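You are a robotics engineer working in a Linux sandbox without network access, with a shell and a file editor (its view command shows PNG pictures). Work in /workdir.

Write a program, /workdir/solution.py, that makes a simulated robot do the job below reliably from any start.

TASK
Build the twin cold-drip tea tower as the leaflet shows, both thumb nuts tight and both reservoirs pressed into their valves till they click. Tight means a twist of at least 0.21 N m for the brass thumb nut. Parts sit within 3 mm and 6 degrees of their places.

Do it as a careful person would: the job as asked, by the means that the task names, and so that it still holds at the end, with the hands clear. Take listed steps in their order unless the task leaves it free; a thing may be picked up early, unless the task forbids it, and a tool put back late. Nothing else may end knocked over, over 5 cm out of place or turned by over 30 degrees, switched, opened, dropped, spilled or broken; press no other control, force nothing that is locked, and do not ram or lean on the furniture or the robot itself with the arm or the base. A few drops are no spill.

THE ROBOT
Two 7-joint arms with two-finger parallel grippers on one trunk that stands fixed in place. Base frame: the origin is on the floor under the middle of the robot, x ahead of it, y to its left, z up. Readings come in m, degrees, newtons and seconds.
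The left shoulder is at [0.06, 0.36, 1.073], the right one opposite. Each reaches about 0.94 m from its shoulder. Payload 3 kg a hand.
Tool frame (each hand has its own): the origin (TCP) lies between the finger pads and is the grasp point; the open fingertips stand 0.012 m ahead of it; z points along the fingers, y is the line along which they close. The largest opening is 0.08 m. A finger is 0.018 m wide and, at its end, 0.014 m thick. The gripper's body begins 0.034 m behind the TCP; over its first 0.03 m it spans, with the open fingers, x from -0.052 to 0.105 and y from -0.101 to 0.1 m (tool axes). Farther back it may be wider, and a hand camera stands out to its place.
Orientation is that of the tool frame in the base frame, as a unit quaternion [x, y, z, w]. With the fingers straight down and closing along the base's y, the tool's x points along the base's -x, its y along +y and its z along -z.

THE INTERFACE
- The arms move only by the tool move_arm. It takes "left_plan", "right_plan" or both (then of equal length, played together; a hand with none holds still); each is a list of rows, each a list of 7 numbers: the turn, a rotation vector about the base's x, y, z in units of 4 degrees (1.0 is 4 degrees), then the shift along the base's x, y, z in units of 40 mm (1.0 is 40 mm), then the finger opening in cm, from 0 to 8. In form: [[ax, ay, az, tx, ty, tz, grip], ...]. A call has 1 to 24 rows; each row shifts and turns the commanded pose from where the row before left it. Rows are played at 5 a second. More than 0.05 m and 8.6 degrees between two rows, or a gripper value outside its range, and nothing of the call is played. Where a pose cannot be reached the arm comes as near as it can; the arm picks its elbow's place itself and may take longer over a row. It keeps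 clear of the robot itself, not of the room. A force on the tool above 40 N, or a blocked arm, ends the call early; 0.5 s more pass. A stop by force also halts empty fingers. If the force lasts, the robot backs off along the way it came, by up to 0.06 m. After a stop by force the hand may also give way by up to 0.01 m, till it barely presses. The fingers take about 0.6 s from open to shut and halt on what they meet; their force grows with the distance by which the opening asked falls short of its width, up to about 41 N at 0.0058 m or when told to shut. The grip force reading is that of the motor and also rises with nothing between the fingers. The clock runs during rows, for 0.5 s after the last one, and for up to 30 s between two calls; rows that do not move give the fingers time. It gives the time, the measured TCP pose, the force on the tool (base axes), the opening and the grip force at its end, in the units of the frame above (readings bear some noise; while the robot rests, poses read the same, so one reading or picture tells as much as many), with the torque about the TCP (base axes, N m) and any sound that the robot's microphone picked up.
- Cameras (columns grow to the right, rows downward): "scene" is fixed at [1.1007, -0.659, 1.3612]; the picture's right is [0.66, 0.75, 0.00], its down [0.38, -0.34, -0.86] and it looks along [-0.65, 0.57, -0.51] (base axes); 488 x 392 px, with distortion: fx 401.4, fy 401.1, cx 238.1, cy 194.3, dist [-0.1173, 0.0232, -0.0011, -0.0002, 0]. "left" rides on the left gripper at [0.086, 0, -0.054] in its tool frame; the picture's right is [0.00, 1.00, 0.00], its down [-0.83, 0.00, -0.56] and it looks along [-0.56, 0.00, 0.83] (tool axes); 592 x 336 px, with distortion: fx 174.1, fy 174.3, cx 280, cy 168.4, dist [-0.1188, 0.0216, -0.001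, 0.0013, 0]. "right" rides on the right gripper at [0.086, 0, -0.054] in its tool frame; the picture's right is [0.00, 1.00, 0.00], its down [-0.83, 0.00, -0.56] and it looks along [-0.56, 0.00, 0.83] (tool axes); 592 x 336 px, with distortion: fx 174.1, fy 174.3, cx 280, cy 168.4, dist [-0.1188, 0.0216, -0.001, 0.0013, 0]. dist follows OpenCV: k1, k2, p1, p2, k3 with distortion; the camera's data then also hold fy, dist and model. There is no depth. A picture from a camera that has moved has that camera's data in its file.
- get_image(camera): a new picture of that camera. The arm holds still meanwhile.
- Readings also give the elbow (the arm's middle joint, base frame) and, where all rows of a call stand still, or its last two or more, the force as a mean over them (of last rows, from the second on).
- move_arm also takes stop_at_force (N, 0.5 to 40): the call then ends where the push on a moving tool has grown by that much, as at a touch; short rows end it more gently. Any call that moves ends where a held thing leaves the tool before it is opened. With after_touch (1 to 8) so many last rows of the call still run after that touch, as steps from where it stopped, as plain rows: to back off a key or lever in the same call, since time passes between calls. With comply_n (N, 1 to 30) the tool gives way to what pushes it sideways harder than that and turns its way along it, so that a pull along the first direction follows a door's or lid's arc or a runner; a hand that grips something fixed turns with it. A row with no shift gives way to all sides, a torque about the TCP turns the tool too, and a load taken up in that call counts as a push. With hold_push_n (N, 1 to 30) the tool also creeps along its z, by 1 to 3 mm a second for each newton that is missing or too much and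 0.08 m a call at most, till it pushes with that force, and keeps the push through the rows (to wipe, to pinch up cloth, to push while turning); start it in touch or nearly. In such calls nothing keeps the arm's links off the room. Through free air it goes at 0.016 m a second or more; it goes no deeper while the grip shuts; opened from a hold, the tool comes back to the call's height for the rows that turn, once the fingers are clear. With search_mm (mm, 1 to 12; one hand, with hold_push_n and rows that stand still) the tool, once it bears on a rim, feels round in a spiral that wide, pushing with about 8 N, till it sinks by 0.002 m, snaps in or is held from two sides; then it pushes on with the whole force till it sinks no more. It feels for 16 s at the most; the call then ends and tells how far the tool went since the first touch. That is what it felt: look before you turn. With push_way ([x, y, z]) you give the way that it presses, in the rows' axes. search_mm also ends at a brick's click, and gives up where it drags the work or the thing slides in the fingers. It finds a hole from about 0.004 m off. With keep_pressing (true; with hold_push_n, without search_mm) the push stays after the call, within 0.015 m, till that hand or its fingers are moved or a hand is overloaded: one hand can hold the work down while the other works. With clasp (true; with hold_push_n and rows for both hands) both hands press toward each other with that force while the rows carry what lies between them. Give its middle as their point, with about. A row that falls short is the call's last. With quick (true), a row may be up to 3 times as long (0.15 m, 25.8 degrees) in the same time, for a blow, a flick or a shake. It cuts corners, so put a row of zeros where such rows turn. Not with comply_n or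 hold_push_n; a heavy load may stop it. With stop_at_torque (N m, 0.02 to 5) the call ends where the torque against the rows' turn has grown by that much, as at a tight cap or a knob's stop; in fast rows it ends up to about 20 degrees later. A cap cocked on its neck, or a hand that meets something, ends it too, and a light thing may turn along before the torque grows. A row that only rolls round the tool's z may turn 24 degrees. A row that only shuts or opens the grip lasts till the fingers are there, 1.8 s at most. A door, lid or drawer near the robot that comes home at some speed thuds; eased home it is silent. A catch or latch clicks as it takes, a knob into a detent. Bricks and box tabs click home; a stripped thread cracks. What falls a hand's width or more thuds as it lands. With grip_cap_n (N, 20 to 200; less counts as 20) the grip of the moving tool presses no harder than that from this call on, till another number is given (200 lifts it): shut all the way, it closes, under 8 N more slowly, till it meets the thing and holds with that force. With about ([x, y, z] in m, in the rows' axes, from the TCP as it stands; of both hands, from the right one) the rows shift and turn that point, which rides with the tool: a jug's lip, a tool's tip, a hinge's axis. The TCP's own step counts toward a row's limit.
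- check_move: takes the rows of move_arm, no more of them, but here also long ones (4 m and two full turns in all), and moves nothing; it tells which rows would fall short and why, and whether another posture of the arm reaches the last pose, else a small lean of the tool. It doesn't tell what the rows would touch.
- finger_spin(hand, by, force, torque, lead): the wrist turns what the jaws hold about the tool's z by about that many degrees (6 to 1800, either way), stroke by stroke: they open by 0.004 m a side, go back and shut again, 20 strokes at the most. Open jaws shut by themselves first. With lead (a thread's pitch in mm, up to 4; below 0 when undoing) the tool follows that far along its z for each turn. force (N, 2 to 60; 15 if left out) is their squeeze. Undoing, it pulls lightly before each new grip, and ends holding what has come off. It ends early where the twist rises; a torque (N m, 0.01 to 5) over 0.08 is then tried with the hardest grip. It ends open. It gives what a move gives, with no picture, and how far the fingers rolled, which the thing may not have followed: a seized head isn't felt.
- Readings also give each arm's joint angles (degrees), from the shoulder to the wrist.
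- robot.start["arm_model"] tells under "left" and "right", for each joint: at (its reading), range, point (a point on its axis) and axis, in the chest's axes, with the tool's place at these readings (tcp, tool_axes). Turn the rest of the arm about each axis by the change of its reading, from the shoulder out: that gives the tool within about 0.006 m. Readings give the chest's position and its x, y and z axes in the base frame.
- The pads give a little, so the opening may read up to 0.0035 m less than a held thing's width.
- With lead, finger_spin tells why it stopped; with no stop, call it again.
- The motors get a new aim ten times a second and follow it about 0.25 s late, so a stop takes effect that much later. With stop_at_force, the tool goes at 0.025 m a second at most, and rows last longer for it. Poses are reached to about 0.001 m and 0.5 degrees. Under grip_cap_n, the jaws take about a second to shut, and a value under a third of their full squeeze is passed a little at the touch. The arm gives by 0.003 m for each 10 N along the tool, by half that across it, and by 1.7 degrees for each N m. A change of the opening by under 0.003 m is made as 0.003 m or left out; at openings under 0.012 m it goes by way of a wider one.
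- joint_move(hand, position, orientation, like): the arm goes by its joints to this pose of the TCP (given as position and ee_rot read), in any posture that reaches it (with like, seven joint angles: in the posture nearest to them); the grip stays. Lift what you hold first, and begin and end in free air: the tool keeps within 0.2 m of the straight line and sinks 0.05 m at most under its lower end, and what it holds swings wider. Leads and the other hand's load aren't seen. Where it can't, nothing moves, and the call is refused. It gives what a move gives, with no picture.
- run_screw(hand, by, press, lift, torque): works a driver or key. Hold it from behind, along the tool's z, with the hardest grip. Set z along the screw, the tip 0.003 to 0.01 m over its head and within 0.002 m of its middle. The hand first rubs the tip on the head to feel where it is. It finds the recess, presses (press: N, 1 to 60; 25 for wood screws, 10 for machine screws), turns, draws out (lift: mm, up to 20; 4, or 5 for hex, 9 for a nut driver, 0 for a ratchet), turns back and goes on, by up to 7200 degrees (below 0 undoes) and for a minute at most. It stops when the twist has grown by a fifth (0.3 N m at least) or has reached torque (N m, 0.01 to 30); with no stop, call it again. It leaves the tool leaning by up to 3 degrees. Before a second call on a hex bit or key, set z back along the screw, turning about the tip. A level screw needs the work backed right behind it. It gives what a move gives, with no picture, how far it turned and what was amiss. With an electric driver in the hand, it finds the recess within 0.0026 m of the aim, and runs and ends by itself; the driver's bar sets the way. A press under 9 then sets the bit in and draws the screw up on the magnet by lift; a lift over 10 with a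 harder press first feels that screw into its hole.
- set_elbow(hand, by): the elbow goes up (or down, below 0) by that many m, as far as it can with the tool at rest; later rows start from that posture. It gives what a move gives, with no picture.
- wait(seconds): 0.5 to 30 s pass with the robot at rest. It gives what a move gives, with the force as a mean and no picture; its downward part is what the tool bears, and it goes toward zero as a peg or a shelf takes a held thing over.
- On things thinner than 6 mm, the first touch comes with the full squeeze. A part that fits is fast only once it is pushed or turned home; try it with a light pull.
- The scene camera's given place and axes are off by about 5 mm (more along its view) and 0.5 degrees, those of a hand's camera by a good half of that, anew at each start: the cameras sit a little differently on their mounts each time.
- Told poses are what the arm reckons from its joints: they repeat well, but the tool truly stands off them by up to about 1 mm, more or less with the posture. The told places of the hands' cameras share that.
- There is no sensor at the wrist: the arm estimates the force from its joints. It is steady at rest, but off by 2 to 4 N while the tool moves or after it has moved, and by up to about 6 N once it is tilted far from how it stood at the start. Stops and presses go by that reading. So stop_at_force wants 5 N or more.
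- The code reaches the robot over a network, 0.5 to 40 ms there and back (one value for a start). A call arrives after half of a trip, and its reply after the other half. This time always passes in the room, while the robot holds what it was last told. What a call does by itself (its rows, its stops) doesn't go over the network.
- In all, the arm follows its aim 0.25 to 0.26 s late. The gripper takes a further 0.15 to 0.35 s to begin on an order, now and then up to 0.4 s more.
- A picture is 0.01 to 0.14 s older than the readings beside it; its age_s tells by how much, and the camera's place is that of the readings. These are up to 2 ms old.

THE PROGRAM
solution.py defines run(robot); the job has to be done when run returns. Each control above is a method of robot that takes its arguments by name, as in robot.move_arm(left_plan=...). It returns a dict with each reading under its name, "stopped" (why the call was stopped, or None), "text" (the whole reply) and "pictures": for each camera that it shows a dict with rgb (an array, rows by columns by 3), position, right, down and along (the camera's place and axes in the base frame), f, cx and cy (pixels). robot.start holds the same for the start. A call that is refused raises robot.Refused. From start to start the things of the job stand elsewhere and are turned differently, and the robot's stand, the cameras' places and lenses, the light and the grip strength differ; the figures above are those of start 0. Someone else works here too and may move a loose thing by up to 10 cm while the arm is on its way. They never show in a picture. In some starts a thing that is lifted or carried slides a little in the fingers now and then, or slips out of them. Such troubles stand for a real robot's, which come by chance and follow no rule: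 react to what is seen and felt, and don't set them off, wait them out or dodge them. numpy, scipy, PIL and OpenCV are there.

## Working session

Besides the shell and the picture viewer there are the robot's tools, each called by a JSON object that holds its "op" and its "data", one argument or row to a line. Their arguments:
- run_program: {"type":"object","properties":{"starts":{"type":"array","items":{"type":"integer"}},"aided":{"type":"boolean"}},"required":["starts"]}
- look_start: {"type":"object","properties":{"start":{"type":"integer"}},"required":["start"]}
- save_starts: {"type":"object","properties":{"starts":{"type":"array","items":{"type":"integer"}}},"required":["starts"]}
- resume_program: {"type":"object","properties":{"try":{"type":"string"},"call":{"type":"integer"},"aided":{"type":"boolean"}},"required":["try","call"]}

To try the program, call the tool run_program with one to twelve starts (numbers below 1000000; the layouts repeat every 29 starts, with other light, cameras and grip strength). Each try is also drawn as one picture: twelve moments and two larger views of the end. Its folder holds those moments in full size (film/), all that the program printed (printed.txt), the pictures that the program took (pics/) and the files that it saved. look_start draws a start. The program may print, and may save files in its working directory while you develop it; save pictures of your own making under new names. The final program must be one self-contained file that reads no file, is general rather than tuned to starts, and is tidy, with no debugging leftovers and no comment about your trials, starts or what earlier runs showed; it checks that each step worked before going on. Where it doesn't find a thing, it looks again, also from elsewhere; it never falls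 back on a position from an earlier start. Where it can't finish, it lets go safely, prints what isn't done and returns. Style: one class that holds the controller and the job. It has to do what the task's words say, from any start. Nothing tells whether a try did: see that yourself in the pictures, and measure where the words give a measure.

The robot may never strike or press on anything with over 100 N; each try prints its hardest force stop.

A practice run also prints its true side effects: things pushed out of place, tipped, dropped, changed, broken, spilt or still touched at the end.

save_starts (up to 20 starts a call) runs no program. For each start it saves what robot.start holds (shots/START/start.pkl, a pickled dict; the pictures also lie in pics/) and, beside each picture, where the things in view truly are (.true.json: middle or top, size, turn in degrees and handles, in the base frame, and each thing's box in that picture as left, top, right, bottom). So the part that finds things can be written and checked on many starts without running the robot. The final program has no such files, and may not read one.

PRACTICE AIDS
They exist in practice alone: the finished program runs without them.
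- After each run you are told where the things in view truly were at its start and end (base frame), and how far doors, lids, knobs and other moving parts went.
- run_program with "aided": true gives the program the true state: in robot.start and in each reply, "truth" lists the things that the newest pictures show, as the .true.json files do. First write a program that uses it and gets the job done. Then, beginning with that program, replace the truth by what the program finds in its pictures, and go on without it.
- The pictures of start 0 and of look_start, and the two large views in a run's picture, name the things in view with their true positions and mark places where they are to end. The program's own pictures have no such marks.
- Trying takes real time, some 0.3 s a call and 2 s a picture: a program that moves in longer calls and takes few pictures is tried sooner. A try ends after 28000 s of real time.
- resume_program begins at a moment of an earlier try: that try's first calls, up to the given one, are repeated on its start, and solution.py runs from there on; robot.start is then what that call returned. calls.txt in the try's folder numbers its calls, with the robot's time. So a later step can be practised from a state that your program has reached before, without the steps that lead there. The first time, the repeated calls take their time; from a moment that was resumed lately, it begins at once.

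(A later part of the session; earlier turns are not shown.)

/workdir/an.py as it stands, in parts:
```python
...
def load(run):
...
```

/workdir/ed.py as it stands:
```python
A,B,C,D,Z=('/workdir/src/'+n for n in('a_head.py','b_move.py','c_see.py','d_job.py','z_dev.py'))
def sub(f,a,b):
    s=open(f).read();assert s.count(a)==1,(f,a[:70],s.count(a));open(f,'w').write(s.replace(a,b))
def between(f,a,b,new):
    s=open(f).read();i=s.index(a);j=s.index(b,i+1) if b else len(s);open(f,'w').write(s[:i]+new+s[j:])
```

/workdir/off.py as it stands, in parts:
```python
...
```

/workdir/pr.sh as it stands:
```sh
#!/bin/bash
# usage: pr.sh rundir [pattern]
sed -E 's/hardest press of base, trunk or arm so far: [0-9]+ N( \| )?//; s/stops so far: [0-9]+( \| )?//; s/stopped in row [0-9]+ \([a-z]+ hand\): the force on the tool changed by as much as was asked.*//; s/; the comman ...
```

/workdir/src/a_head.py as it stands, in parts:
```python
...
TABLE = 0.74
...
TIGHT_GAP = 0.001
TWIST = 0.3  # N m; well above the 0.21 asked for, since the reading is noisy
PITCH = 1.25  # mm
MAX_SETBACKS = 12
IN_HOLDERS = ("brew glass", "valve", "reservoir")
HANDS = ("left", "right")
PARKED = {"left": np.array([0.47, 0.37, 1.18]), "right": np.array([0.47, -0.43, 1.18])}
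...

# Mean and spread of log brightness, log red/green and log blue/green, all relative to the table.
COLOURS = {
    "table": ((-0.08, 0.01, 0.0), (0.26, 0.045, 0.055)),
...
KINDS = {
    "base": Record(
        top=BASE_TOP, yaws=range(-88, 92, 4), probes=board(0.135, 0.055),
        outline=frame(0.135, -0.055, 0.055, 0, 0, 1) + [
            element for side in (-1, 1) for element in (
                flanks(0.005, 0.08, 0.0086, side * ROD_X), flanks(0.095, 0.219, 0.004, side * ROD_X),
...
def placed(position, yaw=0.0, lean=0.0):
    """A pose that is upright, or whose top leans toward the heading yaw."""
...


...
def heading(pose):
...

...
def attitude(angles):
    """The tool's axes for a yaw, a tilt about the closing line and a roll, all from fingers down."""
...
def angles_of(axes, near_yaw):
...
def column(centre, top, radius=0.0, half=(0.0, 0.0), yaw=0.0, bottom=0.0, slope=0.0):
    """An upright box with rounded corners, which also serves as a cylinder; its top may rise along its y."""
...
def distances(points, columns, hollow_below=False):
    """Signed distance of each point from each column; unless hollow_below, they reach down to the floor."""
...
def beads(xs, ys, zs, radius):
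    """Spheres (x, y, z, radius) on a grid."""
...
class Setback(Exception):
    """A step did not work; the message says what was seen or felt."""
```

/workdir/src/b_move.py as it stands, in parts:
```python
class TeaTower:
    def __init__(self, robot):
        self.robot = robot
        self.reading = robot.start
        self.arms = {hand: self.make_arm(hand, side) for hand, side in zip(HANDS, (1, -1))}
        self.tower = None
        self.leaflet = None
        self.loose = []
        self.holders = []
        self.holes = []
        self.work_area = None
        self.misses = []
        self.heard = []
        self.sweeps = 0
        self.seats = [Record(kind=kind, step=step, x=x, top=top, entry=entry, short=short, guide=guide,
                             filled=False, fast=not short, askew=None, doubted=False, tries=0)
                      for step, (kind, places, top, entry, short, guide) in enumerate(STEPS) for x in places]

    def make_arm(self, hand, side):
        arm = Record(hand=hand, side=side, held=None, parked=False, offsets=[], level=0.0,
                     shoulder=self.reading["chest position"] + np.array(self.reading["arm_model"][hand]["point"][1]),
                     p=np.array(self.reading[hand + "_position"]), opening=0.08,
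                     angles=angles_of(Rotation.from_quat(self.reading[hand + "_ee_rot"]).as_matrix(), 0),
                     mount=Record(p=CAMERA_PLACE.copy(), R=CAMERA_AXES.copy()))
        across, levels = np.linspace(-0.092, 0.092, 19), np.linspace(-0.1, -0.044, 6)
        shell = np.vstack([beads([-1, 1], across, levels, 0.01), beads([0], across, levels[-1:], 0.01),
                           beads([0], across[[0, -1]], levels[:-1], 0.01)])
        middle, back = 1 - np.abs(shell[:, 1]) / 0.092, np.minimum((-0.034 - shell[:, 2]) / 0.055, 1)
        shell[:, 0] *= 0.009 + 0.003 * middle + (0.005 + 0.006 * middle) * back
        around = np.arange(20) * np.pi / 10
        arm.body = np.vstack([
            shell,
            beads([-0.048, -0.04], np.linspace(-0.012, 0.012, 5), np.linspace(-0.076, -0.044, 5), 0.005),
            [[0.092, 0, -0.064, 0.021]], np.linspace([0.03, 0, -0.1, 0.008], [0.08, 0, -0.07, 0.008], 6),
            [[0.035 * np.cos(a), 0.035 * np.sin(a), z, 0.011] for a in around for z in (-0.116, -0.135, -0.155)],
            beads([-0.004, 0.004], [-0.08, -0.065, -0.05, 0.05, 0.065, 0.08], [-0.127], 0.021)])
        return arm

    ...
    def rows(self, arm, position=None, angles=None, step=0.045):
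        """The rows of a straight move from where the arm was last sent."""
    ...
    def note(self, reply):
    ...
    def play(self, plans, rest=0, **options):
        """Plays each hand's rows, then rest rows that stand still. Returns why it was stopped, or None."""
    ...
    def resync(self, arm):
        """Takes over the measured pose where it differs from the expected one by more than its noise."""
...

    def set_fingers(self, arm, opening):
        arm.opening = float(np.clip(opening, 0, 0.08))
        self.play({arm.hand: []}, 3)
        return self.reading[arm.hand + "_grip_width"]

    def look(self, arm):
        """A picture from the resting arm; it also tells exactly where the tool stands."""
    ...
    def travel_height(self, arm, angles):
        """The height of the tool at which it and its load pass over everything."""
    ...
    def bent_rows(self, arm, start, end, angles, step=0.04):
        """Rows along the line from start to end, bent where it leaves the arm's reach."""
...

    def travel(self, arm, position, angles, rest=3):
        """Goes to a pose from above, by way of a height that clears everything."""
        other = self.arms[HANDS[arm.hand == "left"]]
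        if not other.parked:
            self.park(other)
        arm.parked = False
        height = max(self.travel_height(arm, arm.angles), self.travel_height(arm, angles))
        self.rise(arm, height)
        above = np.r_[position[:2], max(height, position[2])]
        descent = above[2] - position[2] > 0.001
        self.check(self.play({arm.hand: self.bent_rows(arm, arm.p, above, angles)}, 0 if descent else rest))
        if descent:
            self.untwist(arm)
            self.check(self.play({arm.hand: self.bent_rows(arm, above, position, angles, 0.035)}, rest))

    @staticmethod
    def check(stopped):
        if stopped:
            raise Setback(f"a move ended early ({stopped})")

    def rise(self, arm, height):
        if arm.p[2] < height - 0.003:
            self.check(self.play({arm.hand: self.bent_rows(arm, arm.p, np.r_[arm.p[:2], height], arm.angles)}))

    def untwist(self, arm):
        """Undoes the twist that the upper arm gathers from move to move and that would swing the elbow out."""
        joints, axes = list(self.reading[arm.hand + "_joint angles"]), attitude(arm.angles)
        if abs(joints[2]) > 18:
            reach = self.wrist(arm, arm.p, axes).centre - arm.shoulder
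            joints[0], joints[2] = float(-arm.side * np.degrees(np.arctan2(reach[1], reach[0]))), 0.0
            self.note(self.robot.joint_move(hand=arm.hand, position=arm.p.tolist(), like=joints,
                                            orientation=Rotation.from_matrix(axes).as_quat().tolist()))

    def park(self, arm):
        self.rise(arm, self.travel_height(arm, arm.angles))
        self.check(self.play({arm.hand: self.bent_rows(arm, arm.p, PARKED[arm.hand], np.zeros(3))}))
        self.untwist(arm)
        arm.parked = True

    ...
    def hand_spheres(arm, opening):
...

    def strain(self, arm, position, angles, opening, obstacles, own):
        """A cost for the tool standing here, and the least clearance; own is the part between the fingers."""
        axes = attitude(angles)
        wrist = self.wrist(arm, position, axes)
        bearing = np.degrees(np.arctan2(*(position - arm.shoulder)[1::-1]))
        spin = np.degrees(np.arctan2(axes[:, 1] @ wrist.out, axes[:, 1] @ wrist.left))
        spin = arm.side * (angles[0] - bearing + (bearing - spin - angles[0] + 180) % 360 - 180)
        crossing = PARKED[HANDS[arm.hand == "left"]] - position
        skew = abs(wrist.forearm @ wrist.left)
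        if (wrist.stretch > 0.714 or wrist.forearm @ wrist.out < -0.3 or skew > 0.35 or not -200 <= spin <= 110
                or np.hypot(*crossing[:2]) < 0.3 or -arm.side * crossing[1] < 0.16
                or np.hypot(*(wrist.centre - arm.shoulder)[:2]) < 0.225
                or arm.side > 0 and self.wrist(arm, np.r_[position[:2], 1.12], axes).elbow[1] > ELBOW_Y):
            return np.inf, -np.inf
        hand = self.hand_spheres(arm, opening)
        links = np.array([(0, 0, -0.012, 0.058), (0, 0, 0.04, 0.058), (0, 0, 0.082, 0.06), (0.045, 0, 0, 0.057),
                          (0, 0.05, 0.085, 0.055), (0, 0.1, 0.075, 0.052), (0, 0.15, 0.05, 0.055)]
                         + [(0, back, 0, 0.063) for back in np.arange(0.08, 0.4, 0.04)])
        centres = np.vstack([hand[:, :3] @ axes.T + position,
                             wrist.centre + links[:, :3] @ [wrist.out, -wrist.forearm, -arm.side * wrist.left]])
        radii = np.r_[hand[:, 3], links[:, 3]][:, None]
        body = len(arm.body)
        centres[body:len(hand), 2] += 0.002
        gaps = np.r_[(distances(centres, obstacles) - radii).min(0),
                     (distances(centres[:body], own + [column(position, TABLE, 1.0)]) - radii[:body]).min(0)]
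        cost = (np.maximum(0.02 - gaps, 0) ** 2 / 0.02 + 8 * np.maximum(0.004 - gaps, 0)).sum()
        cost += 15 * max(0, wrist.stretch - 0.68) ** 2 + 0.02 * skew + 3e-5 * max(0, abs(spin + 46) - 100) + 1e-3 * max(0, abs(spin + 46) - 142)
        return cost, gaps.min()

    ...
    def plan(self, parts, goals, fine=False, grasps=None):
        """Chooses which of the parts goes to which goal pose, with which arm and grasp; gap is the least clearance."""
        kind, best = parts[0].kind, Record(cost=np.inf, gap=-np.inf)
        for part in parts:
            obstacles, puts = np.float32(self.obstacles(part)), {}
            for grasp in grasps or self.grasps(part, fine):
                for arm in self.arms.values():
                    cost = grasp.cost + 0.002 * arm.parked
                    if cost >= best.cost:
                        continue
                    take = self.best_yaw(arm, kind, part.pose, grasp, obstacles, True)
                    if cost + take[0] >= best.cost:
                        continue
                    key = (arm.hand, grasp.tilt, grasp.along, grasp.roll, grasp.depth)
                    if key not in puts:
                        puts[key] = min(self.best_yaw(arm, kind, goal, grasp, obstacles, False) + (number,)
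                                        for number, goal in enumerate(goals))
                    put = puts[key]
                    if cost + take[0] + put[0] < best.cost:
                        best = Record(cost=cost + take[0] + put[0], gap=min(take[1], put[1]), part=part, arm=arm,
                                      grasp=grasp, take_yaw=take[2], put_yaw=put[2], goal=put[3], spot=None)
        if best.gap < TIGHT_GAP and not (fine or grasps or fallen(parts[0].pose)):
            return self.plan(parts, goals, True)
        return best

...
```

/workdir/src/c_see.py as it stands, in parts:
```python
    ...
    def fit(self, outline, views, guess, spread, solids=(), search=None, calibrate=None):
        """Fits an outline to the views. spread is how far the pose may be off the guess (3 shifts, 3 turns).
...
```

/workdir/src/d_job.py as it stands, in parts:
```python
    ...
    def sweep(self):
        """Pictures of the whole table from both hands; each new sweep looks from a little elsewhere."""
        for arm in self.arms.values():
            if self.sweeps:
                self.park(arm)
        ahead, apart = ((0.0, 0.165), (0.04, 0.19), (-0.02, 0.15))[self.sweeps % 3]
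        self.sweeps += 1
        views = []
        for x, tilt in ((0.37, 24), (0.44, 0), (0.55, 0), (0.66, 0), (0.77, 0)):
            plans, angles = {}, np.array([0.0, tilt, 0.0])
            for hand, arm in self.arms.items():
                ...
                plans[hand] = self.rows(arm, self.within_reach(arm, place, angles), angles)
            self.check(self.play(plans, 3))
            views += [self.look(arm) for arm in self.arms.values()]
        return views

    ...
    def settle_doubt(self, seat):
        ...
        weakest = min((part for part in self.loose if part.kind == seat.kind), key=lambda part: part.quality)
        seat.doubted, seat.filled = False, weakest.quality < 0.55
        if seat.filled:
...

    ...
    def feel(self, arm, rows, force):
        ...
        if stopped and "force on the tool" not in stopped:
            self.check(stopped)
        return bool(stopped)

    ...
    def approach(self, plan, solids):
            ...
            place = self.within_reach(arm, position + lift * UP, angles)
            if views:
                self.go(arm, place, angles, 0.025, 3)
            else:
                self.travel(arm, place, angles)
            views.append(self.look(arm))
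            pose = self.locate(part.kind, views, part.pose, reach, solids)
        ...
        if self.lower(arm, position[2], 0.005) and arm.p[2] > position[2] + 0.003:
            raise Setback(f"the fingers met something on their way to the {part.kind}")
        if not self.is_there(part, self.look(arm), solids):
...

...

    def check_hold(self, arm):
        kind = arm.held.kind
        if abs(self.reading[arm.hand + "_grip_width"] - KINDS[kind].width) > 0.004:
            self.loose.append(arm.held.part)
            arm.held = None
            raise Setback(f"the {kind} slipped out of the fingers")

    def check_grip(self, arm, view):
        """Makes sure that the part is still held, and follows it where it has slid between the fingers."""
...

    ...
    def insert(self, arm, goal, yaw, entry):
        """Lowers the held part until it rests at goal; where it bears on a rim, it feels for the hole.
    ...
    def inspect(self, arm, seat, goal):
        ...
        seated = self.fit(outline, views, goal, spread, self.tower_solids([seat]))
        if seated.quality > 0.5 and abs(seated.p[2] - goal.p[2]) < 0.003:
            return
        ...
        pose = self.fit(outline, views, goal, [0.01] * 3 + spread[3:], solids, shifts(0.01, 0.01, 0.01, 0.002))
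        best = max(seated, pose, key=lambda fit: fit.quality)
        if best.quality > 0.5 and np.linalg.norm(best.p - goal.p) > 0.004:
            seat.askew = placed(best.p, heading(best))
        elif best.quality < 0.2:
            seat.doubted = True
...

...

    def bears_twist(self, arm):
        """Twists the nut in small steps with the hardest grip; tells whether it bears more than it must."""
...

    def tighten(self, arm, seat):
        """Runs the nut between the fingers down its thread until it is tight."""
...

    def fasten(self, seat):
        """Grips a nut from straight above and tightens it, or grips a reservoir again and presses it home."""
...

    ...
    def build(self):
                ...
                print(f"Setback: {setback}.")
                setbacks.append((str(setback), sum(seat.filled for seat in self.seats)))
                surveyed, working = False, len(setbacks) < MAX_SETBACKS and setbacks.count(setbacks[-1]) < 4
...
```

View /workdir/v/a.png

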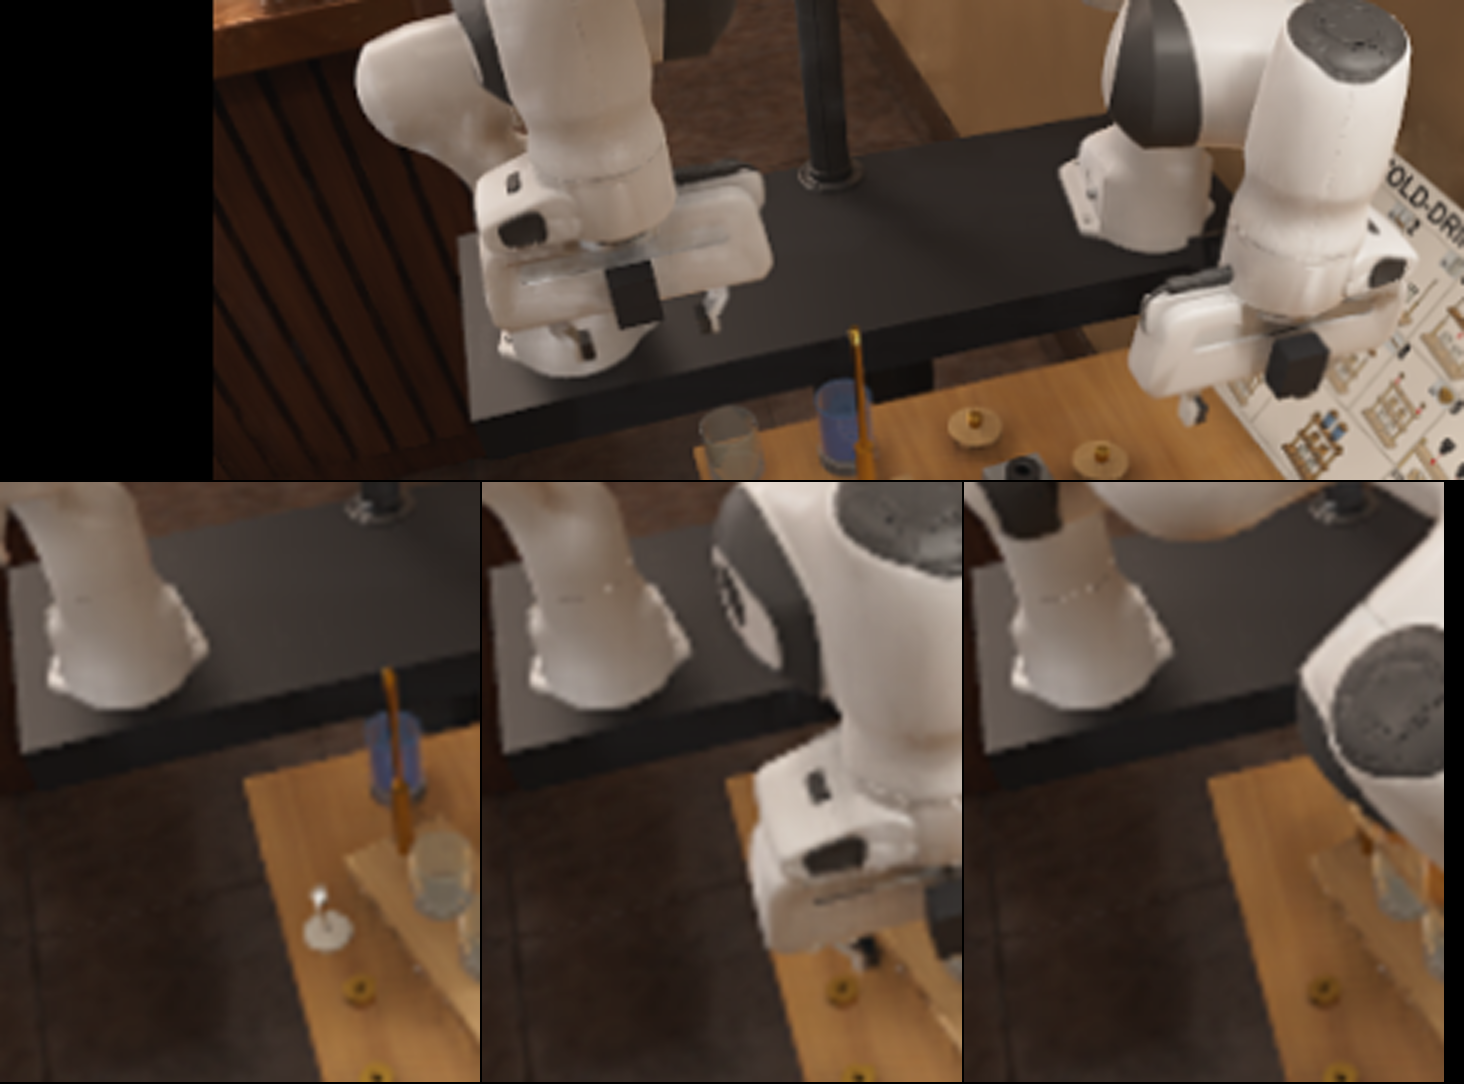

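```bash
cd /workdir; ./pr.sh 022_start33 'TAKE|Setback|!|While|#[0-9]+ [a-z_]+:|thread|NUT|TWIST|SURVEY|TOUCH|inspect|find_tower' | cut -c1-400; grep -c . runs/022_start33/printed.txt; cat runs/022_start34/calls.txt | head -5
```

```text
SURVEY #34 tower [522.1 -57.2 766. ] 1.48 beak(800,-179|0.58) beak(278,-210|0.43) shel(645,261|1.00) shel(643,175|1.00) brew(535,63|0.64) brew(619,59|0.52) filt(669,-198|0.85) filt(455,-173|0.78) spac(702,-29|0.91) spac(764,-42|0.
TAKE #34 t44 real98 beaker right [ 800. -179.  806.] tilt 24 along 0 aside 0 roll 0 yaws 186 40 gap 18.3 
     find_tower   #48 p [522.4 -57.2 766.1] d [ 0.3 -0.   0.1] [ 0.   -0.    0.05] q0.91 n121
   lower #55 830.5->810.5 at 823.5 TOUCH F [0.8, -0.8, 1.5] M [0.06, -0.14, 0.08] w55.4
     inspect      #59 p [480.4 -58.4 828. ] d [ 0. -0.  1.] [-0.01  0.    0.  ] q0.50 n107
     find_tower   #62 p [522.3 -57.2 766.6] d [-0.1  0.   0.6] [ 0.01 -0.01 -0.07] q0.76 n473
     inspect      #62 p [480.5 -58.3 827.9] d [ 0.1 -0.   0.9] [-0.01  0.    0.  ] q0.54 n165
     inspect      #62 p [478.9 -58.9 832.2] d [-1.5 -0.6  5.2] [-0.   -0.01  0.  ] q0.55 n182
   !ASKEW [478.88 -58.86 832.17]
TAKE #62 t92 real195 beaker right [479. -59. 832.] tilt 24 along 0 aside 0 roll 0 yaws 40 40 gap 18.0 
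   #74 move_arm: stopped in row 4 (right hand): the held thing left the tool
Setback: a move ended early (stopped in row 4 (right hand): the held thing left the tool).
While putting it back: the beaker slipped out of the fingers.
  !TRUTH #81 beaker [0.478, -0.055, 0.797] tilt 6 off 5
     find_tower   #94 p [521.9 -57.3 765.9] d [-0.4 -0.1 -0.1] [ 0.05 -0.02  0.02] q0.81 n1378
     find_tower   #94 p [521.9 -57.3 765.9] d [-2.1 -1.3 -0.1] [ 0.05 -0.02  1.47] q0.81 n1361
     find_tower   #94 p [642.2 288.9 768.4] d [-5.8  2.9  2.4] [-0.01  0.01 -1.48] q0.34 n601
     find_tower   #94 p [609.1 -54.3 766. ] d [-6.9 -0.3 -0. ] [ 0.03  0.01 -2.31] q0.32 n627
SURVEY #94 tower [521.9 -57.3 766. ] 1.48 beak(278,-210|0.45) shel(645,261|0.99) shel(643,175|1.00) brew(535,64|0.59) brew(619,59|0.56) filt(669,-197|0.88) filt(455,-173|0.79) spac(701,-29|0.94) spac(764,-42|0.87) nut(587,-187|0.8
TAKE #94 t122 real265 beaker left [479. -59. 832.] tilt 24 along 0 aside 0 roll 0 yaws -45 -45 gap 18.5 
  !TRUTH #110 beaker [0.506, -0.083, 1.057] tilt 6 off 2
     find_tower   #110 p [521.7 -57.3 765.9] d [-0.3 -0.1 -0.1] [ 0.    0.   -0.01] q0.90 n143
  !TRUTH #113 beaker [0.481, -0.059, 0.822] tilt 6 off 2
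  !TRUTH #115 beaker [0.481, -0.058, 0.804] tilt 6 off 2
   lower #117 830.4->810.4 at 826.9 TOUCH F [0.7, 3.0, 1.1] M [-0.17, 0.22, 0.13] w54.4
  !TRUTH #118 beaker [0.481, -0.059, 0.797] tilt 6 off 2
   #119 move_arm: the left tool went since the first touch: [0.0017, -0.0044, 0.0002]
   !SLID #120 [ 3.9  0.1 -2. ] tilt 9.5 w54.0 true-belief [ 3.9 -0.1  2.6] tilt 8
   lower #122 828.0->811.2 at 828.8 TOUCH F [-0.1, 2.2, 1.6] M [-0.02, -0.22, -0.01] w54.0
  !TRUTH #123 beaker [0.477, -0.056, 0.8] tilt 17 off 5
   #124 move_arm: the left tool went since the first touch: [0.0005, 0.0032, 0.0]
  !TRUTH #125 beaker [0.477, -0.052, 0.8] tilt 17 off 4
   lower #127 829.6->811.2 at 828.8 TOUCH F [0.0, 2.2, 3.0] M [-0.23, -0.18, 0.08] w54.0
   #129 move_arm: the left tool went since the first touch: [-0.0014, 0.0025, -0.0001]
   lower #132 830.0->811.2 at 828.9 TOUCH F [-0.8, 0.4, 1.8] M [0.08, -0.27, 0.0] w54.0
  !TRUTH #133 beaker [0.478, -0.054, 0.8] tilt 17 off 4
   #134 move_arm: the left tool went since the first touch: [-0.0004, 0.002, 0.0]
  !TRUTH #135 beaker [0.478, -0.052, 0.8] tilt 17 off 4
   lower #137 829.9->811.2 at 828.9 TOUCH F [-0.1, 2.0, 0.6] M [-0.01, 0.0, 0.05] w54.0
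   #139 move_arm: the left tool went since the first touch: [-0.001, 0.0018, -0.0001]
   !SLID #140 [ 5.5  0.2 -0.7] tilt 2.9 w54.0 true-belief [ 3.3 -0.3  1.6] tilt 16
Setback: the beaker does not go in.
  !TRUTH #146 beaker [0.474, -0.052, 0.822] tilt 19 off 4
   lower #148 834.1->816.1 at 829.1 TOUCH F [-0.3, 1.7, 1.1] M [-0.01, -0.04, -0.1] w54.0
  !TRUTH #155 beaker [0.466, -0.043, 0.799] tilt 0 off 16
     find_tower   #168 p [522.1 -57.5 765.6] d [ 0.4 -0.1 -0.4] [ 0.03 -0.01  0.03] q0.83 n1709
     find_tower   #168 p [522.1 -57.5 765.6] d [-1.9 -1.5 -0.4] [ 0.03 -0.02  1.5 ] q0.83 n1693
     find_tower   #168 p [650.1 289.  768.1] d [2.1 3.  2.1] [-0.02 -0.01 -1.5 ] q0.36 n641
     find_tower   #168 p [606.6 -55.4 765.9] d [-1.4 -1.4 -0.1] [ 0.04 -0.    1.44] q0.40 n804
SURVEY #168 tower [522.1 -57.5 766. ] 1.51 beak(279,-211|0.50) shel(645,261|1.00) shel(643,175|1.00) brew(535,63|0.60) brew(619,58|0.50) filt(455,-173|0.86) filt(669,-198|0.82) spac(764,-42|0.78) spac(702,-29|0.86) nut(587,-187|0.
TAKE #168 t288 real792 beaker left [479. -59. 832.] tilt 24 along 0 aside 0 roll 0 yaws -45 -45 gap 18.5 
   #182 move_arm: stopped in row 5 (left hand): the held thing left the tool
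Setback: a move ended early (stopped in row 5 (left hand): the held thing left the tool).
While putting it back: the beaker slipped out of the fingers.
  !TRUTH #188 beaker [0.468, -0.058, 0.797] tilt 7 off 17
     find_tower   #201 p [522.  -57.4 765.9] d [-0.1  0.1 -0.1] [ 0.04 -0.02 -0.02] q0.82 n1533
     find_tower   #201 p [522.  -57.4 765.9] d [-2.  -1.4 -0.1] [ 0.04 -0.02  1.49] q0.82 n1514
     find_tower   #201 p [651.  288.6 768.2] d [1.  4.6 2.2] [-0.01  0.    2.53] q0.36 n662
     find_tower   #201 p [615.1 -55.5 766.1] d [-2.9 -1.5  0.1] [ 0.04 -0.01  1.38] q0.34 n687
SURVEY #201 tower [522.  -57.4 766. ] 1.49 beak(279,-211|0.62) shel(645,261|1.00) shel(643,175|0.99) brew(619,59|0.55) brew(535,63|0.62) filt(669,-198|0.90) filt(455,-173|0.82) spac(702,-29|0.93) spac(764,-42|0.81) nut(587,-187|0.
TAKE #201 t332 real887 beaker right [ 279. -211.  806.] tilt 24 along 0 aside 0 roll 0 yaws 42 107 gap 3.4 
     find_tower   #217 p [522.3 -57.4 766.1] d [0.2 0.  0.1] [0.   0.   0.01] q0.79 n204
   lower #224 830.1->810.1 at 823.0 TOUCH F [0.1, 0.0, 1.2] M [0.05, -0.08, 0.21] w54.8
     inspect      #228 p [564.  -56.3 827.6] d [-0.2 -0.   0.6] [-0.01 -0.01 -0.  ] q0.51 n115
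TAKE #228 t385 real1001 shelf left [643. 175. 766.] tilt 0 along 35 aside 0 roll 0 yaws -1 1 gap 4.0 
   !SLID #248 [35.5  0.5  2.3] tilt 2.8 w51.9 true-belief [ 0.7 -1.1 -0.9] tilt 3
     find_tower   #251 p [521.9 -57.5 766. ] d [-0.3 -0.1  0. ] [-0.    0.   -0.12] q0.74 n65
   thread #258 rows 2 z 1007.0  F [-0.7, 1.0, 0.8] M [0.08, -0.06, 0.19]
   thread #259 rows 24 z 1000.3  F [1.9, 2.6, -0.2] M [-0.08, 0.17, 0.09]
   thread #261 rows 1 z 1000.0  F [2.4, -0.1, 0.1] M [0.03, 0.26, 0.1]
   thread #262 rows 5 z 990.8  F [1.4, -0.3, 0.6] M [0.17, 0.1, 0.0]
   thread #263 rows 24 z 984.3  F [0.8, -0.9, 1.8] M [0.2, -0.02, 0.13]
   thread #265 rows 1 z 983.4  F [0.4, 0.9, 1.4] M [0.12, -0.01, 0.08]
   lower #269 873.3->855.3 at 867.4 TOUCH F [-0.5, 1.8, 2.0] M [0.07, -0.06, 0.09] w51.9
     inspect      #273 p [521.7 -57.4 866.5] d [-0.2  0.1 -0. ] [-0.    0.01  0.17] q0.88 n205
TAKE #273 t458 real1212 brew glass left [535.  63. 832.] tilt 0 along 0 aside 0 roll 0 yaws -52 -40 gap 20.5 
   #286 move_arm: stopped in row 1 (left hand): the held thing left the tool
Setback: a move ended early (stopped in row 1 (left hand): the held thing left the tool).
While putting it back: the brew glass slipped out of the fingers.
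     find_tower   #305 p [522.  -57.  766.1] d [0.1 0.5 0.1] [ 0.02 -0.01  0.18] q0.77 n1774
     find_tower   #305 p [641.3 285.2 766. ] d [-4.7  5.2  0. ] [ 0.01  0.01 -0.85] q0.23 n509
     find_tower   #305 p [519.7  -6.8 765.9] d [-2.3 -4.8 -0.1] [-0.01 -0.01 -0.84] q0.26 n589
     find_tower   #305 p [650.1 244.8 765.4] d [ 2.1 -5.2 -0.6] [-0.01  0.    0.83] q0.22 n557
256
1 1.3 s move_arm
2 3.6 s move_arm
3 3.7 s get_image
4 3.7 s get_image
5 5.7 s move_arm
```

```bash
cd /workdir; export OMP_NUM_THREADS=1; cat > /tmp/t.py <<'EOF'
import sys;sys.path.insert(0,'/workdir')
from an import *
for run in ('022_start34','022_start33','021_start30','021_start32'):
  L=load(run);prev={};out={}
  for n,name,k,r in L['calls']:
    for h in HANDS:
        j=r[h+'_joint angles'][6];a=angles_of(Rotation.from_quat(r[h+'_ee_rot']).as_matrix(),0)
        if h in prev and h+'_plan' in k and abs(a[1])<10 and abs(j-prev[h])>10 and not r['stopped']: out.setdefault((h,np.sign(j-prev[h])),[]).append(r[h+'_moment'][2])
        prev[h]=j
  print(run,{k:(len(v),round(np.mean(v),3),round(np.std(v),3)) for k,v in out.items()})
L=load('022_start34')
for n,name,k,r in L['calls']:
    if 518<=n<=536 or 582<=n<=590: print(n,name,r['t'],r['right_moment'],r['right_wrist_force'],r['right_joint angles'][6],angles_of(Rotation.from_quat(r['right_ee_rot']).as_matrix(),0).round(1),r['right_grip_width'],r['right_grasp_force'],r['right_position'][2])
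EOF
python /tmp/t.py; grep -h -i "finger_spin\|Mz\|twist" runs/01[2-9]*/printed.txt runs/020*/printed.txt | cut -c1-220 | head -40
```

```text
022_start34 {('right', np.float64(-1.0)): (13, np.float64(-0.095), np.float64(0.087)), ('left', np.float64(-1.0)): (11, np.float64(-0.026), np.float64(0.085)), ('left', np.float64(1.0)): (9, np.float64(-0.074), np.float64(0.037)), ('right', np.float64(1.0)): (9, np.float64(-0.093), np.float64(0.054))}
022_start33 {('right', np.float64(-1.0)): (5, np.float64(0.002), np.float64(0.038)), ('left', np.float64(-1.0)): (6, np.float64(0.055), np.float64(0.085)), ('left', np.float64(1.0)): (6, np.float64(0.075), np.float64(0.056)), ('right', np.float64(1.0)): (1, np.float64(0.05), np.float64(0.0))}
021_start30 {('right', np.float64(1.0)): (5, np.float64(0.048), np.float64(0.064)), ('right', np.float64(-1.0)): (7, np.float64(0.084), np.float64(0.032)), ('left', np.float64(-1.0)): (9, np.float64(-0.03), np.float64(0.051)), ('left', np.float64(1.0)): (10, np.float64(-0.009), np.float64(0.033))}
021_start32 {('left', np.float64(1.0)): (10, np.float64(-0.093), np.float64(0.075)), ('right', np.float64(-1.0)): (10, np.float64(0.017), np.float64(0.079)), ('left', np.float64(-1.0)): (7, np.float64(-0.087), np.float64(0.054)), ('right', np.float64(1.0)): (8, np.float64(0.026), np.float64(0.081))}
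518 move_arm 782.3 [0.18, -0.28, -0.03] [-0.2, 0.2, 1.0] 5.8 [25.  -0.2 -0.2] 0.049 0.0 0.9972
520 finger_spin 848.7 [0.03, -0.35, -0.06] [-1.8, 0.5, 0.3] 99.8 [-75.5  -0.5  -0.5] 0.0443 0.0 0.9928
522 finger_spin 913.1 [0.29, -0.15, -0.15] [-0.7, 0.0, 0.5] 99.5 [-76.1   0.2  -0.5] 0.0443 0.0 0.9893
524 finger_spin 962.2 [0.18, -0.23, -0.03] [-0.4, 0.2, 1.4] -0.8 [29.   0.7  0.1] 0.0446 0.2 0.9892
526 move_arm 963.8 [0.15, -0.3, 0.12] [-0.4, -0.4, 1.4] -0.7 [29.   0.7  0.1] 0.0281 38.8 0.9892
527 move_arm 964.7 [0.02, -0.26, 0.12] [-0.6, -0.6, 1.7] 0.2 [28.1  0.7 -0.1] 0.0281 39.1 0.9892
528 move_arm 965.7 [-0.13, -0.18, 0.26] [-1.6, -0.5, 1.9] 1.5 [26.7  0.7 -0.1] 0.0281 39.1 0.9892
529 move_arm 966.6 [0.21, -0.19, 0.23] [0.0, -1.1, 1.6] 3.1 [25.   0.7 -0.1] 0.0281 39.4 0.9892
530 move_arm 967.6 [0.08, -0.37, 0.2] [-0.4, -0.9, 1.7] 4.4 [23.7  0.7 -0.1] 0.0284 39.3 0.9892
531 move_arm 968.5 [0.1, -0.24, 0.35] [0.5, 0.3, 1.9] 5.6 [22.4  0.6 -0.1] 0.0284 39.6 0.9891
532 move_arm 969.5 [0.02, -0.05, 0.3] [0.0, -0.3, 2.3] 7.3 [20.5  0.6 -0.1] 0.0284 39.5 0.9891
533 move_arm 970.4 [0.15, -0.11, 0.32] [0.6, 0.7, 1.2] 8.7 [19.1  0.6 -0.1] 0.0284 39.0 0.9891
534 move_arm 972.0 [0.1, -0.2, -0.15] [-0.1, 0.1, 1.4] 9.7 [18.1  0.6 -0.1] 0.0385 0.1 0.9891
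535 move_arm 973.1 [0.08, -0.19, -0.15] [-0.1, 0.2, 1.5] 9.7 [18.1  0.6 -0.1] 0.0385 0.1 0.9891
536 move_arm 974.2 [0.35, -0.26, -0.2] [-0.6, -0.4, -0.4] 9.5 [18.1  0.5 -0.2] 0.0385 0.0 1.0199
582 finger_spin 1198.8 [0.27, -0.17, -0.17] [1.1, -0.1, 0.5] -4.9 [28.1  0.9 -0.1] 0.0439 0.1 0.9903
584 move_arm 1200.4 [0.44, -0.12, -0.05] [1.5, -0.1, 0.4] -5.1 [28.3  0.9 -0.1] 0.0284 39.6 0.9903
585 move_arm 1201.3 [0.36, -0.18, 0.21] [1.4, -1.2, 0.6] -3.9 [27.1  0.9 -0.1] 0.0284 38.8 0.9903
586 move_arm 1202.3 [0.03, -0.31, 0.45] [0.6, 0.2, 1.0] -2.6 [25.7  0.9 -0.2] 0.0284 39.2 0.9903
587 move_arm 1203.2 [0.45, 0.01, 0.38] [1.3, 0.1, 0.4] -1.3 [24.2  0.9 -0.2] 0.0284 38.8 0.9903
588 move_arm 1204.8 [0.14, -0.15, -0.07] [0.9, 0.4, 0.1] -0.3 [23.3  0.9 -0. ] 0.0385 0.1 0.9903
589 move_arm 1205.9 [0.13, -0.15, -0.06] [0.9, 0.5, 0.1] -0.3 [23.3  0.9 -0. ] 0.0385 0.0 0.9903
590 move_arm 1207.3 [0.18, -0.19, -0.1] [-0.2, 0.8, -1.0] -1.6 [23.3  0.8 -0.1] 0.0385 0.0 1.021
   #383 finger_spin: fingers rolled: 360.0 | strokes: 4
   #385 finger_spin: fingers rolled: 720.0 | strokes: 6
   #387 finger_spin: fingers rolled: 720.0 | strokes: 6
   #389 finger_spin: fingers rolled: 505.0 | strokes: 6 | stopped: the twist at the wrist rose to the torque asked for
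spin t 759.0 [0.4006, -0.0634, 0.9916] [51.03 -1.01  0.53] F [-1.0, 0.6, 0.0] M [-0.13, -0.16, -0.08] w 0.0443 0.1 -18.6 {'stopped': 'the twist at the wrist rose to the torque asked for', 't': 759.0, 'fingers rolled': 50
   #391 finger_spin: fingers rolled: 363.0 | strokes: 6 | stopped: the twist at the wrist rose to the torque asked for
spin t 809.6 [0.4005, -0.0635, 0.9915] [47.79 -0.9   0.61] F [0.2, -3.1, 0.5] M [0.2, -0.07, -0.06] w 0.0436 0.1 -15.8 {'stopped': 'the twist at the wrist rose to the torque asked for', 't': 809.6, 'fingers rolled': 363.
   #393 finger_spin: fingers rolled: 720.0 | strokes: 6
   #395 finger_spin: fingers rolled: 720.0 | strokes: 7
   #382 finger_spin: fingers rolled: 1040.0 | strokes: 7
   #384 finger_spin: fingers rolled: 900.0 | strokes: 6
   #386 finger_spin: fingers rolled: 364.0 | strokes: 5 | stopped: the twist at the wrist rose to the torque asked for
spin # 386 t 749.1 [0.4002, -0.0636, 0.9918] [52.72 -1.13 -0.05] F [-1.5, -2.4, -0.1] M [0.16, -0.21, -0.01] w 0.0443 0.0 -20.0 {'stopped': 'the twist at the wrist rose to the torque asked for', 'fingers rolled': '364.0'
   #452 finger_spin: fingers rolled: 1000.0 | strokes: 7
   #454 finger_spin: fingers rolled: 900.0 | strokes: 6
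   #456 finger_spin: fingers rolled: 459.0 | strokes: 7
   #458 finger_spin: fingers rolled: 1.0 | strokes: 2 | stopped: the twist at the wrist rose to the torque asked for
spin # 458 t 1025.5 [0.6247, -0.0587, 0.9914] [-2.52  0.34 -0.01] F [-1.0, -0.9, 0.3] M [0.05, -0.18, -0.1] w 0.0443 0.1 32.6 {'stopped': 'the twist at the wrist rose to the torque asked for', 'fingers rolled': '1.0', 's
   #382 finger_spin: fingers rolled: 1040.0 | strokes: 7
   #384 finger_spin: fingers rolled: 900.0 | strokes: 6
   #386 finger_spin: fingers rolled: 365.0 | strokes: 5 | stopped: the twist at the wrist rose to the torque asked for
   #472 finger_spin: fingers rolled: 2.0 | strokes: 2 | stopped: the twist at the wrist rose to the torque asked for
   #474 finger_spin: fingers rolled: 300.0 | strokes: 4
   #476 finger_spin: fingers rolled: 300.0 | strokes: 3
```

```bash
cd /workdir; f=$(grep -l "#393 finger_spin" runs/*/printed.txt); echo $f; grep -A14 "#389 finger_spin" $f | cut -c1-330; d=$(dirname $f); python - <<EOF
from an import *
L=load('$(basename $d)')
for n,name,k,r in L['calls']:
    if name=='finger_spin': print(n,k,r.get('heard'),r['stopped'])
EOF
grep -l -i crack runs/*/printed.txt
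```

```text
runs/017_start0/printed.txt
   #389 finger_spin: fingers rolled: 505.0 | strokes: 6 | stopped: the twist at the wrist rose to the torque asked for
spin t 759.0 [0.4006, -0.0634, 0.9916] [51.03 -1.01  0.53] F [-1.0, 0.6, 0.0] M [-0.13, -0.16, -0.08] w 0.0443 0.1 -18.6 {'stopped': 'the twist at the wrist rose to the torque asked for', 't': 759.0, 'fingers rolled': 505.0, 'strokes': 6}
     [([0.4, -0.064, 0.982], -128.0, 0)] [([0.512, -0.061, 0.865], 1.0, 0)]
   #391 finger_spin: fingers rolled: 363.0 | strokes: 6 | stopped: the twist at the wrist rose to the torque asked for
spin t 809.6 [0.4005, -0.0635, 0.9915] [47.79 -0.9   0.61] F [0.2, -3.1, 0.5] M [0.2, -0.07, -0.06] w 0.0436 0.1 -15.8 {'stopped': 'the twist at the wrist rose to the torque asked for', 't': 809.6, 'fingers rolled': 363.0, 'strokes': 6}
     [([0.4, -0.064, 0.982], -129.0, 0)] [([0.512, -0.061, 0.865], 1.0, 0)]
   #393 finger_spin: fingers rolled: 720.0 | strokes: 6
spin t 872.0 [0.4001, -0.0637, 0.9915] [48.67 -0.9   0.6 ] F [-1.3, -1.5, 0.8] M [0.14, -0.17, 0.0] w 0.0443 0.0 -15.6 {'stopped': None, 't': 872.0, 'fingers rolled': 720.0, 'strokes': 6}
     [([0.4, -0.064, 0.982], -131.0, 0)] [([0.512, -0.061, 0.865], 1.0, 0)]
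   #395 finger_spin: fingers rolled: 720.0 | strokes: 7
spin t 940.7 [0.4002, -0.0638, 0.9914] [51.33 -0.5   0.52] F [-0.6, -1.1, 0.4] M [0.04, -0.01, -0.08] w 0.0436 0.0 -17.2 {'stopped': None, 't': 940.7, 'fingers rolled': 720.0, 'strokes': 7}
     [([0.4, -0.064, 0.982], -132.0, 0)] [([0.512, -0.061, 0.865], 1.0, 0)]
END #396 t941 real985 filled 10
383 {'hand': 'right', 'by': 360, 'force': 20, 'torque': 0.3, 'lead': 1.25} None None
385 {'hand': 'right', 'by': 720, 'force': 20, 'torque': 0.3, 'lead': 1.25} None None
387 {'hand': 'right', 'by': 720, 'force': 20, 'torque': 0.3, 'lead': 1.25} None None
389 {'hand': 'right', 'by': 720, 'force': 20, 'torque': 0.3, 'lead': 1.25} None the twist at the wrist rose to the torque asked for
391 {'hand': 'right', 'by': 720, 'force': 20, 'torque': 0.3, 'lead': 1.25} None the twist at the wrist rose to the torque asked for
393 {'hand': 'right', 'by': 720, 'force': 20, 'torque': 0.3, 'lead': 1.25} None None
395 {'hand': 'right', 'by': 720, 'force': 20, 'torque': 0.3, 'lead': 1.25} None None
```

```bash
cd /workdir; export OMP_NUM_THREADS=1; cat > /tmp/e3.py <<'EOF'
from ed import *
sub(A,'MAX_SETBACKS = 12','MAX_SETBACKS = 8  # in a row, with no part fitted in between')
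sub(A,'''TWIST = 0.3  # N m; well above the 0.21 asked for, since the reading is noisy''','''TWIST = 0.3  # N m; well above the 0.21 asked for, since the reading is noisy
LEAST_TWIST = 0.26''')
sub(B,'''            beads([-0.004, 0.004], [-0.08, -0.065, -0.05, 0.05, 0.065, 0.08], [-0.127], 0.021)])''',
'''            *(np.linspace([0.032 * x, 0, z, 0.016], [0.017 * x, 0.085 * side, z, 0.016], 9)
              for x in (-1, 1) for z in (-0.119, -0.141)),
            beads([0], [0.085 * side], [-0.119, -0.141], 0.016),
            beads([-0.01, 0.01], np.linspace(-0.04, -0.09, 6) * side, [-0.11], 0.01)])''')
sub(B,'''        self.heard = []
        self.sweeps''','''        self.bumps = []
        self.heard = []
        self.sweeps''')
between(B,'    def go(','    def set_fingers(','''    def move(self, arm, rows, rest=0, **options):
        """Plays rows that should meet nothing."""
        self.check(arm, self.play({arm.hand: rows}, rest, **options))

    def check(self, arm, stopped):
        if stopped and arm.held and "left the tool" in stopped:
            self.lose(arm)
        if stopped:
            self.bumps.append(Record(hand=arm.hand, p=arm.p, angles=arm.angles))
            raise Setback(f"the {arm.hand} arm's move ended early ({stopped})")

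    def lose(self, arm):
        part, arm.held = arm.held.part, None
        self.loose.append(part)
        raise Setback(f"the {part.kind} slipped out of the fingers")

    def go(self, arm, position=None, angles=None, step=0.045, rest=0):
        """A straight move through free air."""
        self.move(arm, self.rows(arm, position, angles, step), rest)

''')
between(B,'    def travel(self','    def untwist(','''    def travel(self, arm, position, angles):
        """Goes to a pose from above, by way of a height that clears everything."""
        other = self.arms[HANDS[arm.hand == "left"]]
        if not other.parked:
            self.park(other)
        arm.parked = False
        height = max(self.travel_height(arm, arm.angles), self.travel_height(arm, angles))
        self.rise(arm, height)
        above = np.r_[position[:2], max(height, position[2])]
        descent = above[2] - position[2] > 0.001
        self.move(arm, self.bent_rows(arm, arm.p, above, angles), 0 if descent else 3)
        if descent:
            self.untwist(arm)
            self.descend(arm, position, angles)

    def descend(self, arm, position, angles):
        """Goes down to a pose: briskly while there is room all round, then under a force guard."""
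        obstacles, roomy, axes = self.obstacles(), np.array(position, float), attitude(angles)
        opening = max(arm.opening, self.reading[arm.hand + "_grip_width"])
        while roomy[2] < arm.p[2] - 0.01 and self.gaps(arm, roomy, axes, opening, obstacles, []).min() < 0.012:
            roomy[2] += 0.01
        tight = roomy[2] > position[2]
        self.move(arm, self.bent_rows(arm, arm.p, roomy, angles, 0.035), 0 if tight else 3)
        if tight:
            self.move(arm, self.bent_rows(arm, roomy, position, angles, 0.005), 2, stop_at_force=10)

    def rise(self, arm, height):
        if arm.p[2] < height - 0.003:
            self.move(arm, self.bent_rows(arm, arm.p, np.r_[arm.p[:2], height], arm.angles))

''')
sub(B,'''        self.check(self.play({arm.hand: self.bent_rows(arm, arm.p, PARKED[arm.hand], np.zeros(3))}))''','''        self.move(arm, self.bent_rows(arm, arm.p, PARKED[arm.hand], np.zeros(3)))''')
between(B,'    def strain(','        axes = attitude(angles)\n        wrist','''    def gaps(self, arm, position, axes, opening, obstacles, own):
        """The clearance of the hand and forearm from each obstacle; own is the part between the fingers."""
        wrist, hand, body = self.wrist(arm, position, axes), self.hand_spheres(arm, opening), len(arm.body)
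        centres = np.vstack([hand[:, :3] @ axes.T + position,
                             wrist.centre + LINKS[:, :3] @ [wrist.out, -wrist.forearm, -arm.side * wrist.left]])
        radii = np.r_[hand[:, 3], LINKS[:, 3]][:, None]
        centres[body:len(hand), 2] += 0.002
        return np.r_[(distances(centres, obstacles) - radii).min(0),
                     (distances(centres[:body], own + [column(position, TABLE, 1.0)]) - radii[:body]).min(0)]

    def strain(self, arm, position, angles, opening, obstacles, own):
        """A cost for the tool standing here, and the least clearance."""
''')
between(B,'''        hand = self.hand_spheres(arm, opening)
        links =''','    @staticmethod\n    def tool_pose','''        gaps = self.gaps(arm, position, axes, opening, obstacles, own)
        cost = (np.maximum(0.02 - gaps, 0) ** 2 / 0.02 + 8 * np.maximum(0.004 - gaps, 0)).sum()
        cost += 15 * max(0, wrist.stretch - 0.68) ** 2 + 0.02 * skew
        cost += 3e-5 * max(0, abs(spin + 46) - 100) + 1e-3 * max(0, abs(spin + 46) - 142)
        cost += 0.05 * sum(bump.hand == arm.hand and np.hypot(*(bump.p - position)[:2]) < 0.025
                           and np.abs(bump.angles - angles).max() < 20 for bump in self.bumps)
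        return cost, gaps.min()

''')
sub(A,'''
# Mean and spread of log''','''
# Spheres that cover the wrist and the forearm: outward, back along the forearm, sideways, radius.
LINKS = np.array([(0, 0, -0.012, 0.058), (0, 0, 0.04, 0.058), (0, 0, 0.082, 0.06), (0.045, 0, 0, 0.057),
                  (0, 0.05, 0.085, 0.055), (0, 0.1, 0.075, 0.052), (0, 0.15, 0.05, 0.055)]
                 + [(0, back, 0, 0.063) for back in np.arange(0.08, 0.4, 0.04)])

# Mean and spread of log''')
sub(D,'''            self.check(self.play(plans, 3))
''','''            if self.play(plans, 3):
                raise Setback(f"looking round ended early ({self.reading['stopped']})")
''')
sub(D,'''            self.check(stopped)
        return bool''','''            self.check(arm, stopped)
        return bool''')
sub(D,'''            if views:
                self.go(arm, place, angles, 0.025, 3)
            else:
                self.travel(arm, place, angles)
''','''            (self.descend if views else self.travel)(arm, place, angles)
''')
sub(D,'''            raise Setback(f"the fingers met something on their way to the {part.kind}")''','''            self.check(arm, f"it met something on its way to the {part.kind}")''')
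between(D,'    def check_hold(','    def check_grip(','''    def check_hold(self, arm):
        if abs(self.reading[arm.hand + "_grip_width"] - KINDS[arm.held.kind].width) > 0.004:
            self.lose(arm)

''')
sub(D,'''        best = max(seated, pose, key=lambda fit: fit.quality)
        if best.quality > 0.5 and np.linalg.norm(best.p - goal.p) > 0.004:
            seat.askew = placed(best.p, heading(best))
        elif best.quality < 0.2:''','''        if pose.quality > max(0.55, 1.6 * seated.quality) and np.linalg.norm(pose.p - goal.p) > 0.004:
            seat.askew = placed(pose.p, heading(pose))
        elif seated.quality < 0.2:''')
sub(D,'''if seated.quality > 0.5 and abs(seated.p[2] - goal.p[2]) < 0.003:''','''if seated.quality > 0.45 and abs(seated.p[2] - goal.p[2]) < 0.003:''')
sub(D,'''False, weakest.quality < 0.55''','''False, bool(weakest.quality < 0.55)''')
between(D,'    def bears_twist(','    def fasten(','''    def nudge(self, arm):
        """Turns the hand a little the way that tightens, and returns the twist then felt."""
        self.go(arm, angles=arm.angles - (1.5, 0, 0), rest=1)
        return self.reading[arm.hand + "_moment"][2]

    def twist_borne(self, arm):
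        """Twists the nut on in small steps with the hardest grip, and returns the twist that it bears."""
        idle, twists = np.mean([self.nudge(arm) for _ in range(5)]), []
        self.set_fingers(arm, 0)
        while len(twists) < 16 and (len(twists) < 4 or np.mean(twists[-4:]) < TWIST):
            twists.append(self.nudge(arm) - idle)
        self.set_fingers(arm, KINDS["nut"].width + 0.01)
        return np.mean(twists[-4:])

    def tighten(self, arm, seat):
        """Runs the nut between the fingers down its thread until it is tight."""
        for _ in range(6):
            height = arm.p[2]
            self.note(self.robot.finger_spin(hand=arm.hand, by=1800, force=25, torque=TWIST, lead=PITCH))
            stopped, arm.opening = self.reading["stopped"], self.reading[arm.hand + "_grip_width"]
            self.resync(arm)
            self.look(arm)
            seat.short = max(0.0, seat.short - height + arm.p[2])
            if stopped or seat.short < 0.002:
                seat.fast = self.twist_borne(arm) > LEAST_TWIST
            if seat.fast or arm.p[2] < seat.top - 0.004:
                return

''')
between(D,'''                setbacks.append((str''','''                for arm in self.arms.values():
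                    self.resync''','''                setbacks.append(sum(seat.filled for seat in self.seats))
                surveyed, working = False, setbacks.count(setbacks[-1]) < MAX_SETBACKS
''')
between(Z,'    def bears_twist','    def tighten','''    def twist_borne(s,arm):
        n=len(s.robot.calls);r=super().twist_borne(arm);print('  TWIST %.2f'%r,[c[3][arm.hand+'_moment'][2] for c in s.robot.calls[n:]]);return r
    def descend(s,arm,p,a):
        n=s.robot.n;t=s.reading['t'];super().descend(arm,p,a)
        if s.robot.n>n+1: print('   guarded descent #%d %.1fs'%(s.robot.n,s.reading['t']-t))
''')
EOF
python /tmp/e3.py && grep -n "self.check(\|rest=\|travel(" src/[bd]*.py | cut -c1-170
```

```text
src/b_move.py:62:    def play(self, plans, rest=0, **options):
src/b_move.py:95:    def move(self, arm, rows, rest=0, **options):
src/b_move.py:97:        self.check(arm, self.play({arm.hand: rows}, rest, **options))
src/b_move.py:111:    def go(self, arm, position=None, angles=None, step=0.045, rest=0):
src/b_move.py:154:    def travel(self, arm, position, angles):
src/d_job.py:32:                self.travel(arm, place, np.array([yaw, tilt, 0.0]))
src/d_job.py:139:            self.check(arm, stopped)
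src/d_job.py:171:            self.check(arm, f"it met something on its way to the {part.kind}")
src/d_job.py:310:        self.travel(arm, *self.holding_pose(arm, spot, yaw, neck + 0.025))
src/d_job.py:312:        self.go(arm, *self.holding_pose(arm, spot, yaw, neck + 0.006), step=0.01, rest=2)
src/d_job.py:365:            self.travel(arm, self.within_reach(arm, [*place[:2], height], angles), angles)
src/d_job.py:376:        self.travel(arm, *self.holding_pose(arm, goal, yaw, above + 0.025))
src/d_job.py:381:            self.go(arm, *self.holding_pose(arm, goal, yaw, above + lift), step=0.01, rest=3)
src/d_job.py:391:        self.go(arm, arm.p + 0.03 * UP, rest=3)
src/d_job.py:439:        self.go(arm, angles=arm.angles - (1.5, 0, 0), rest=1)
```

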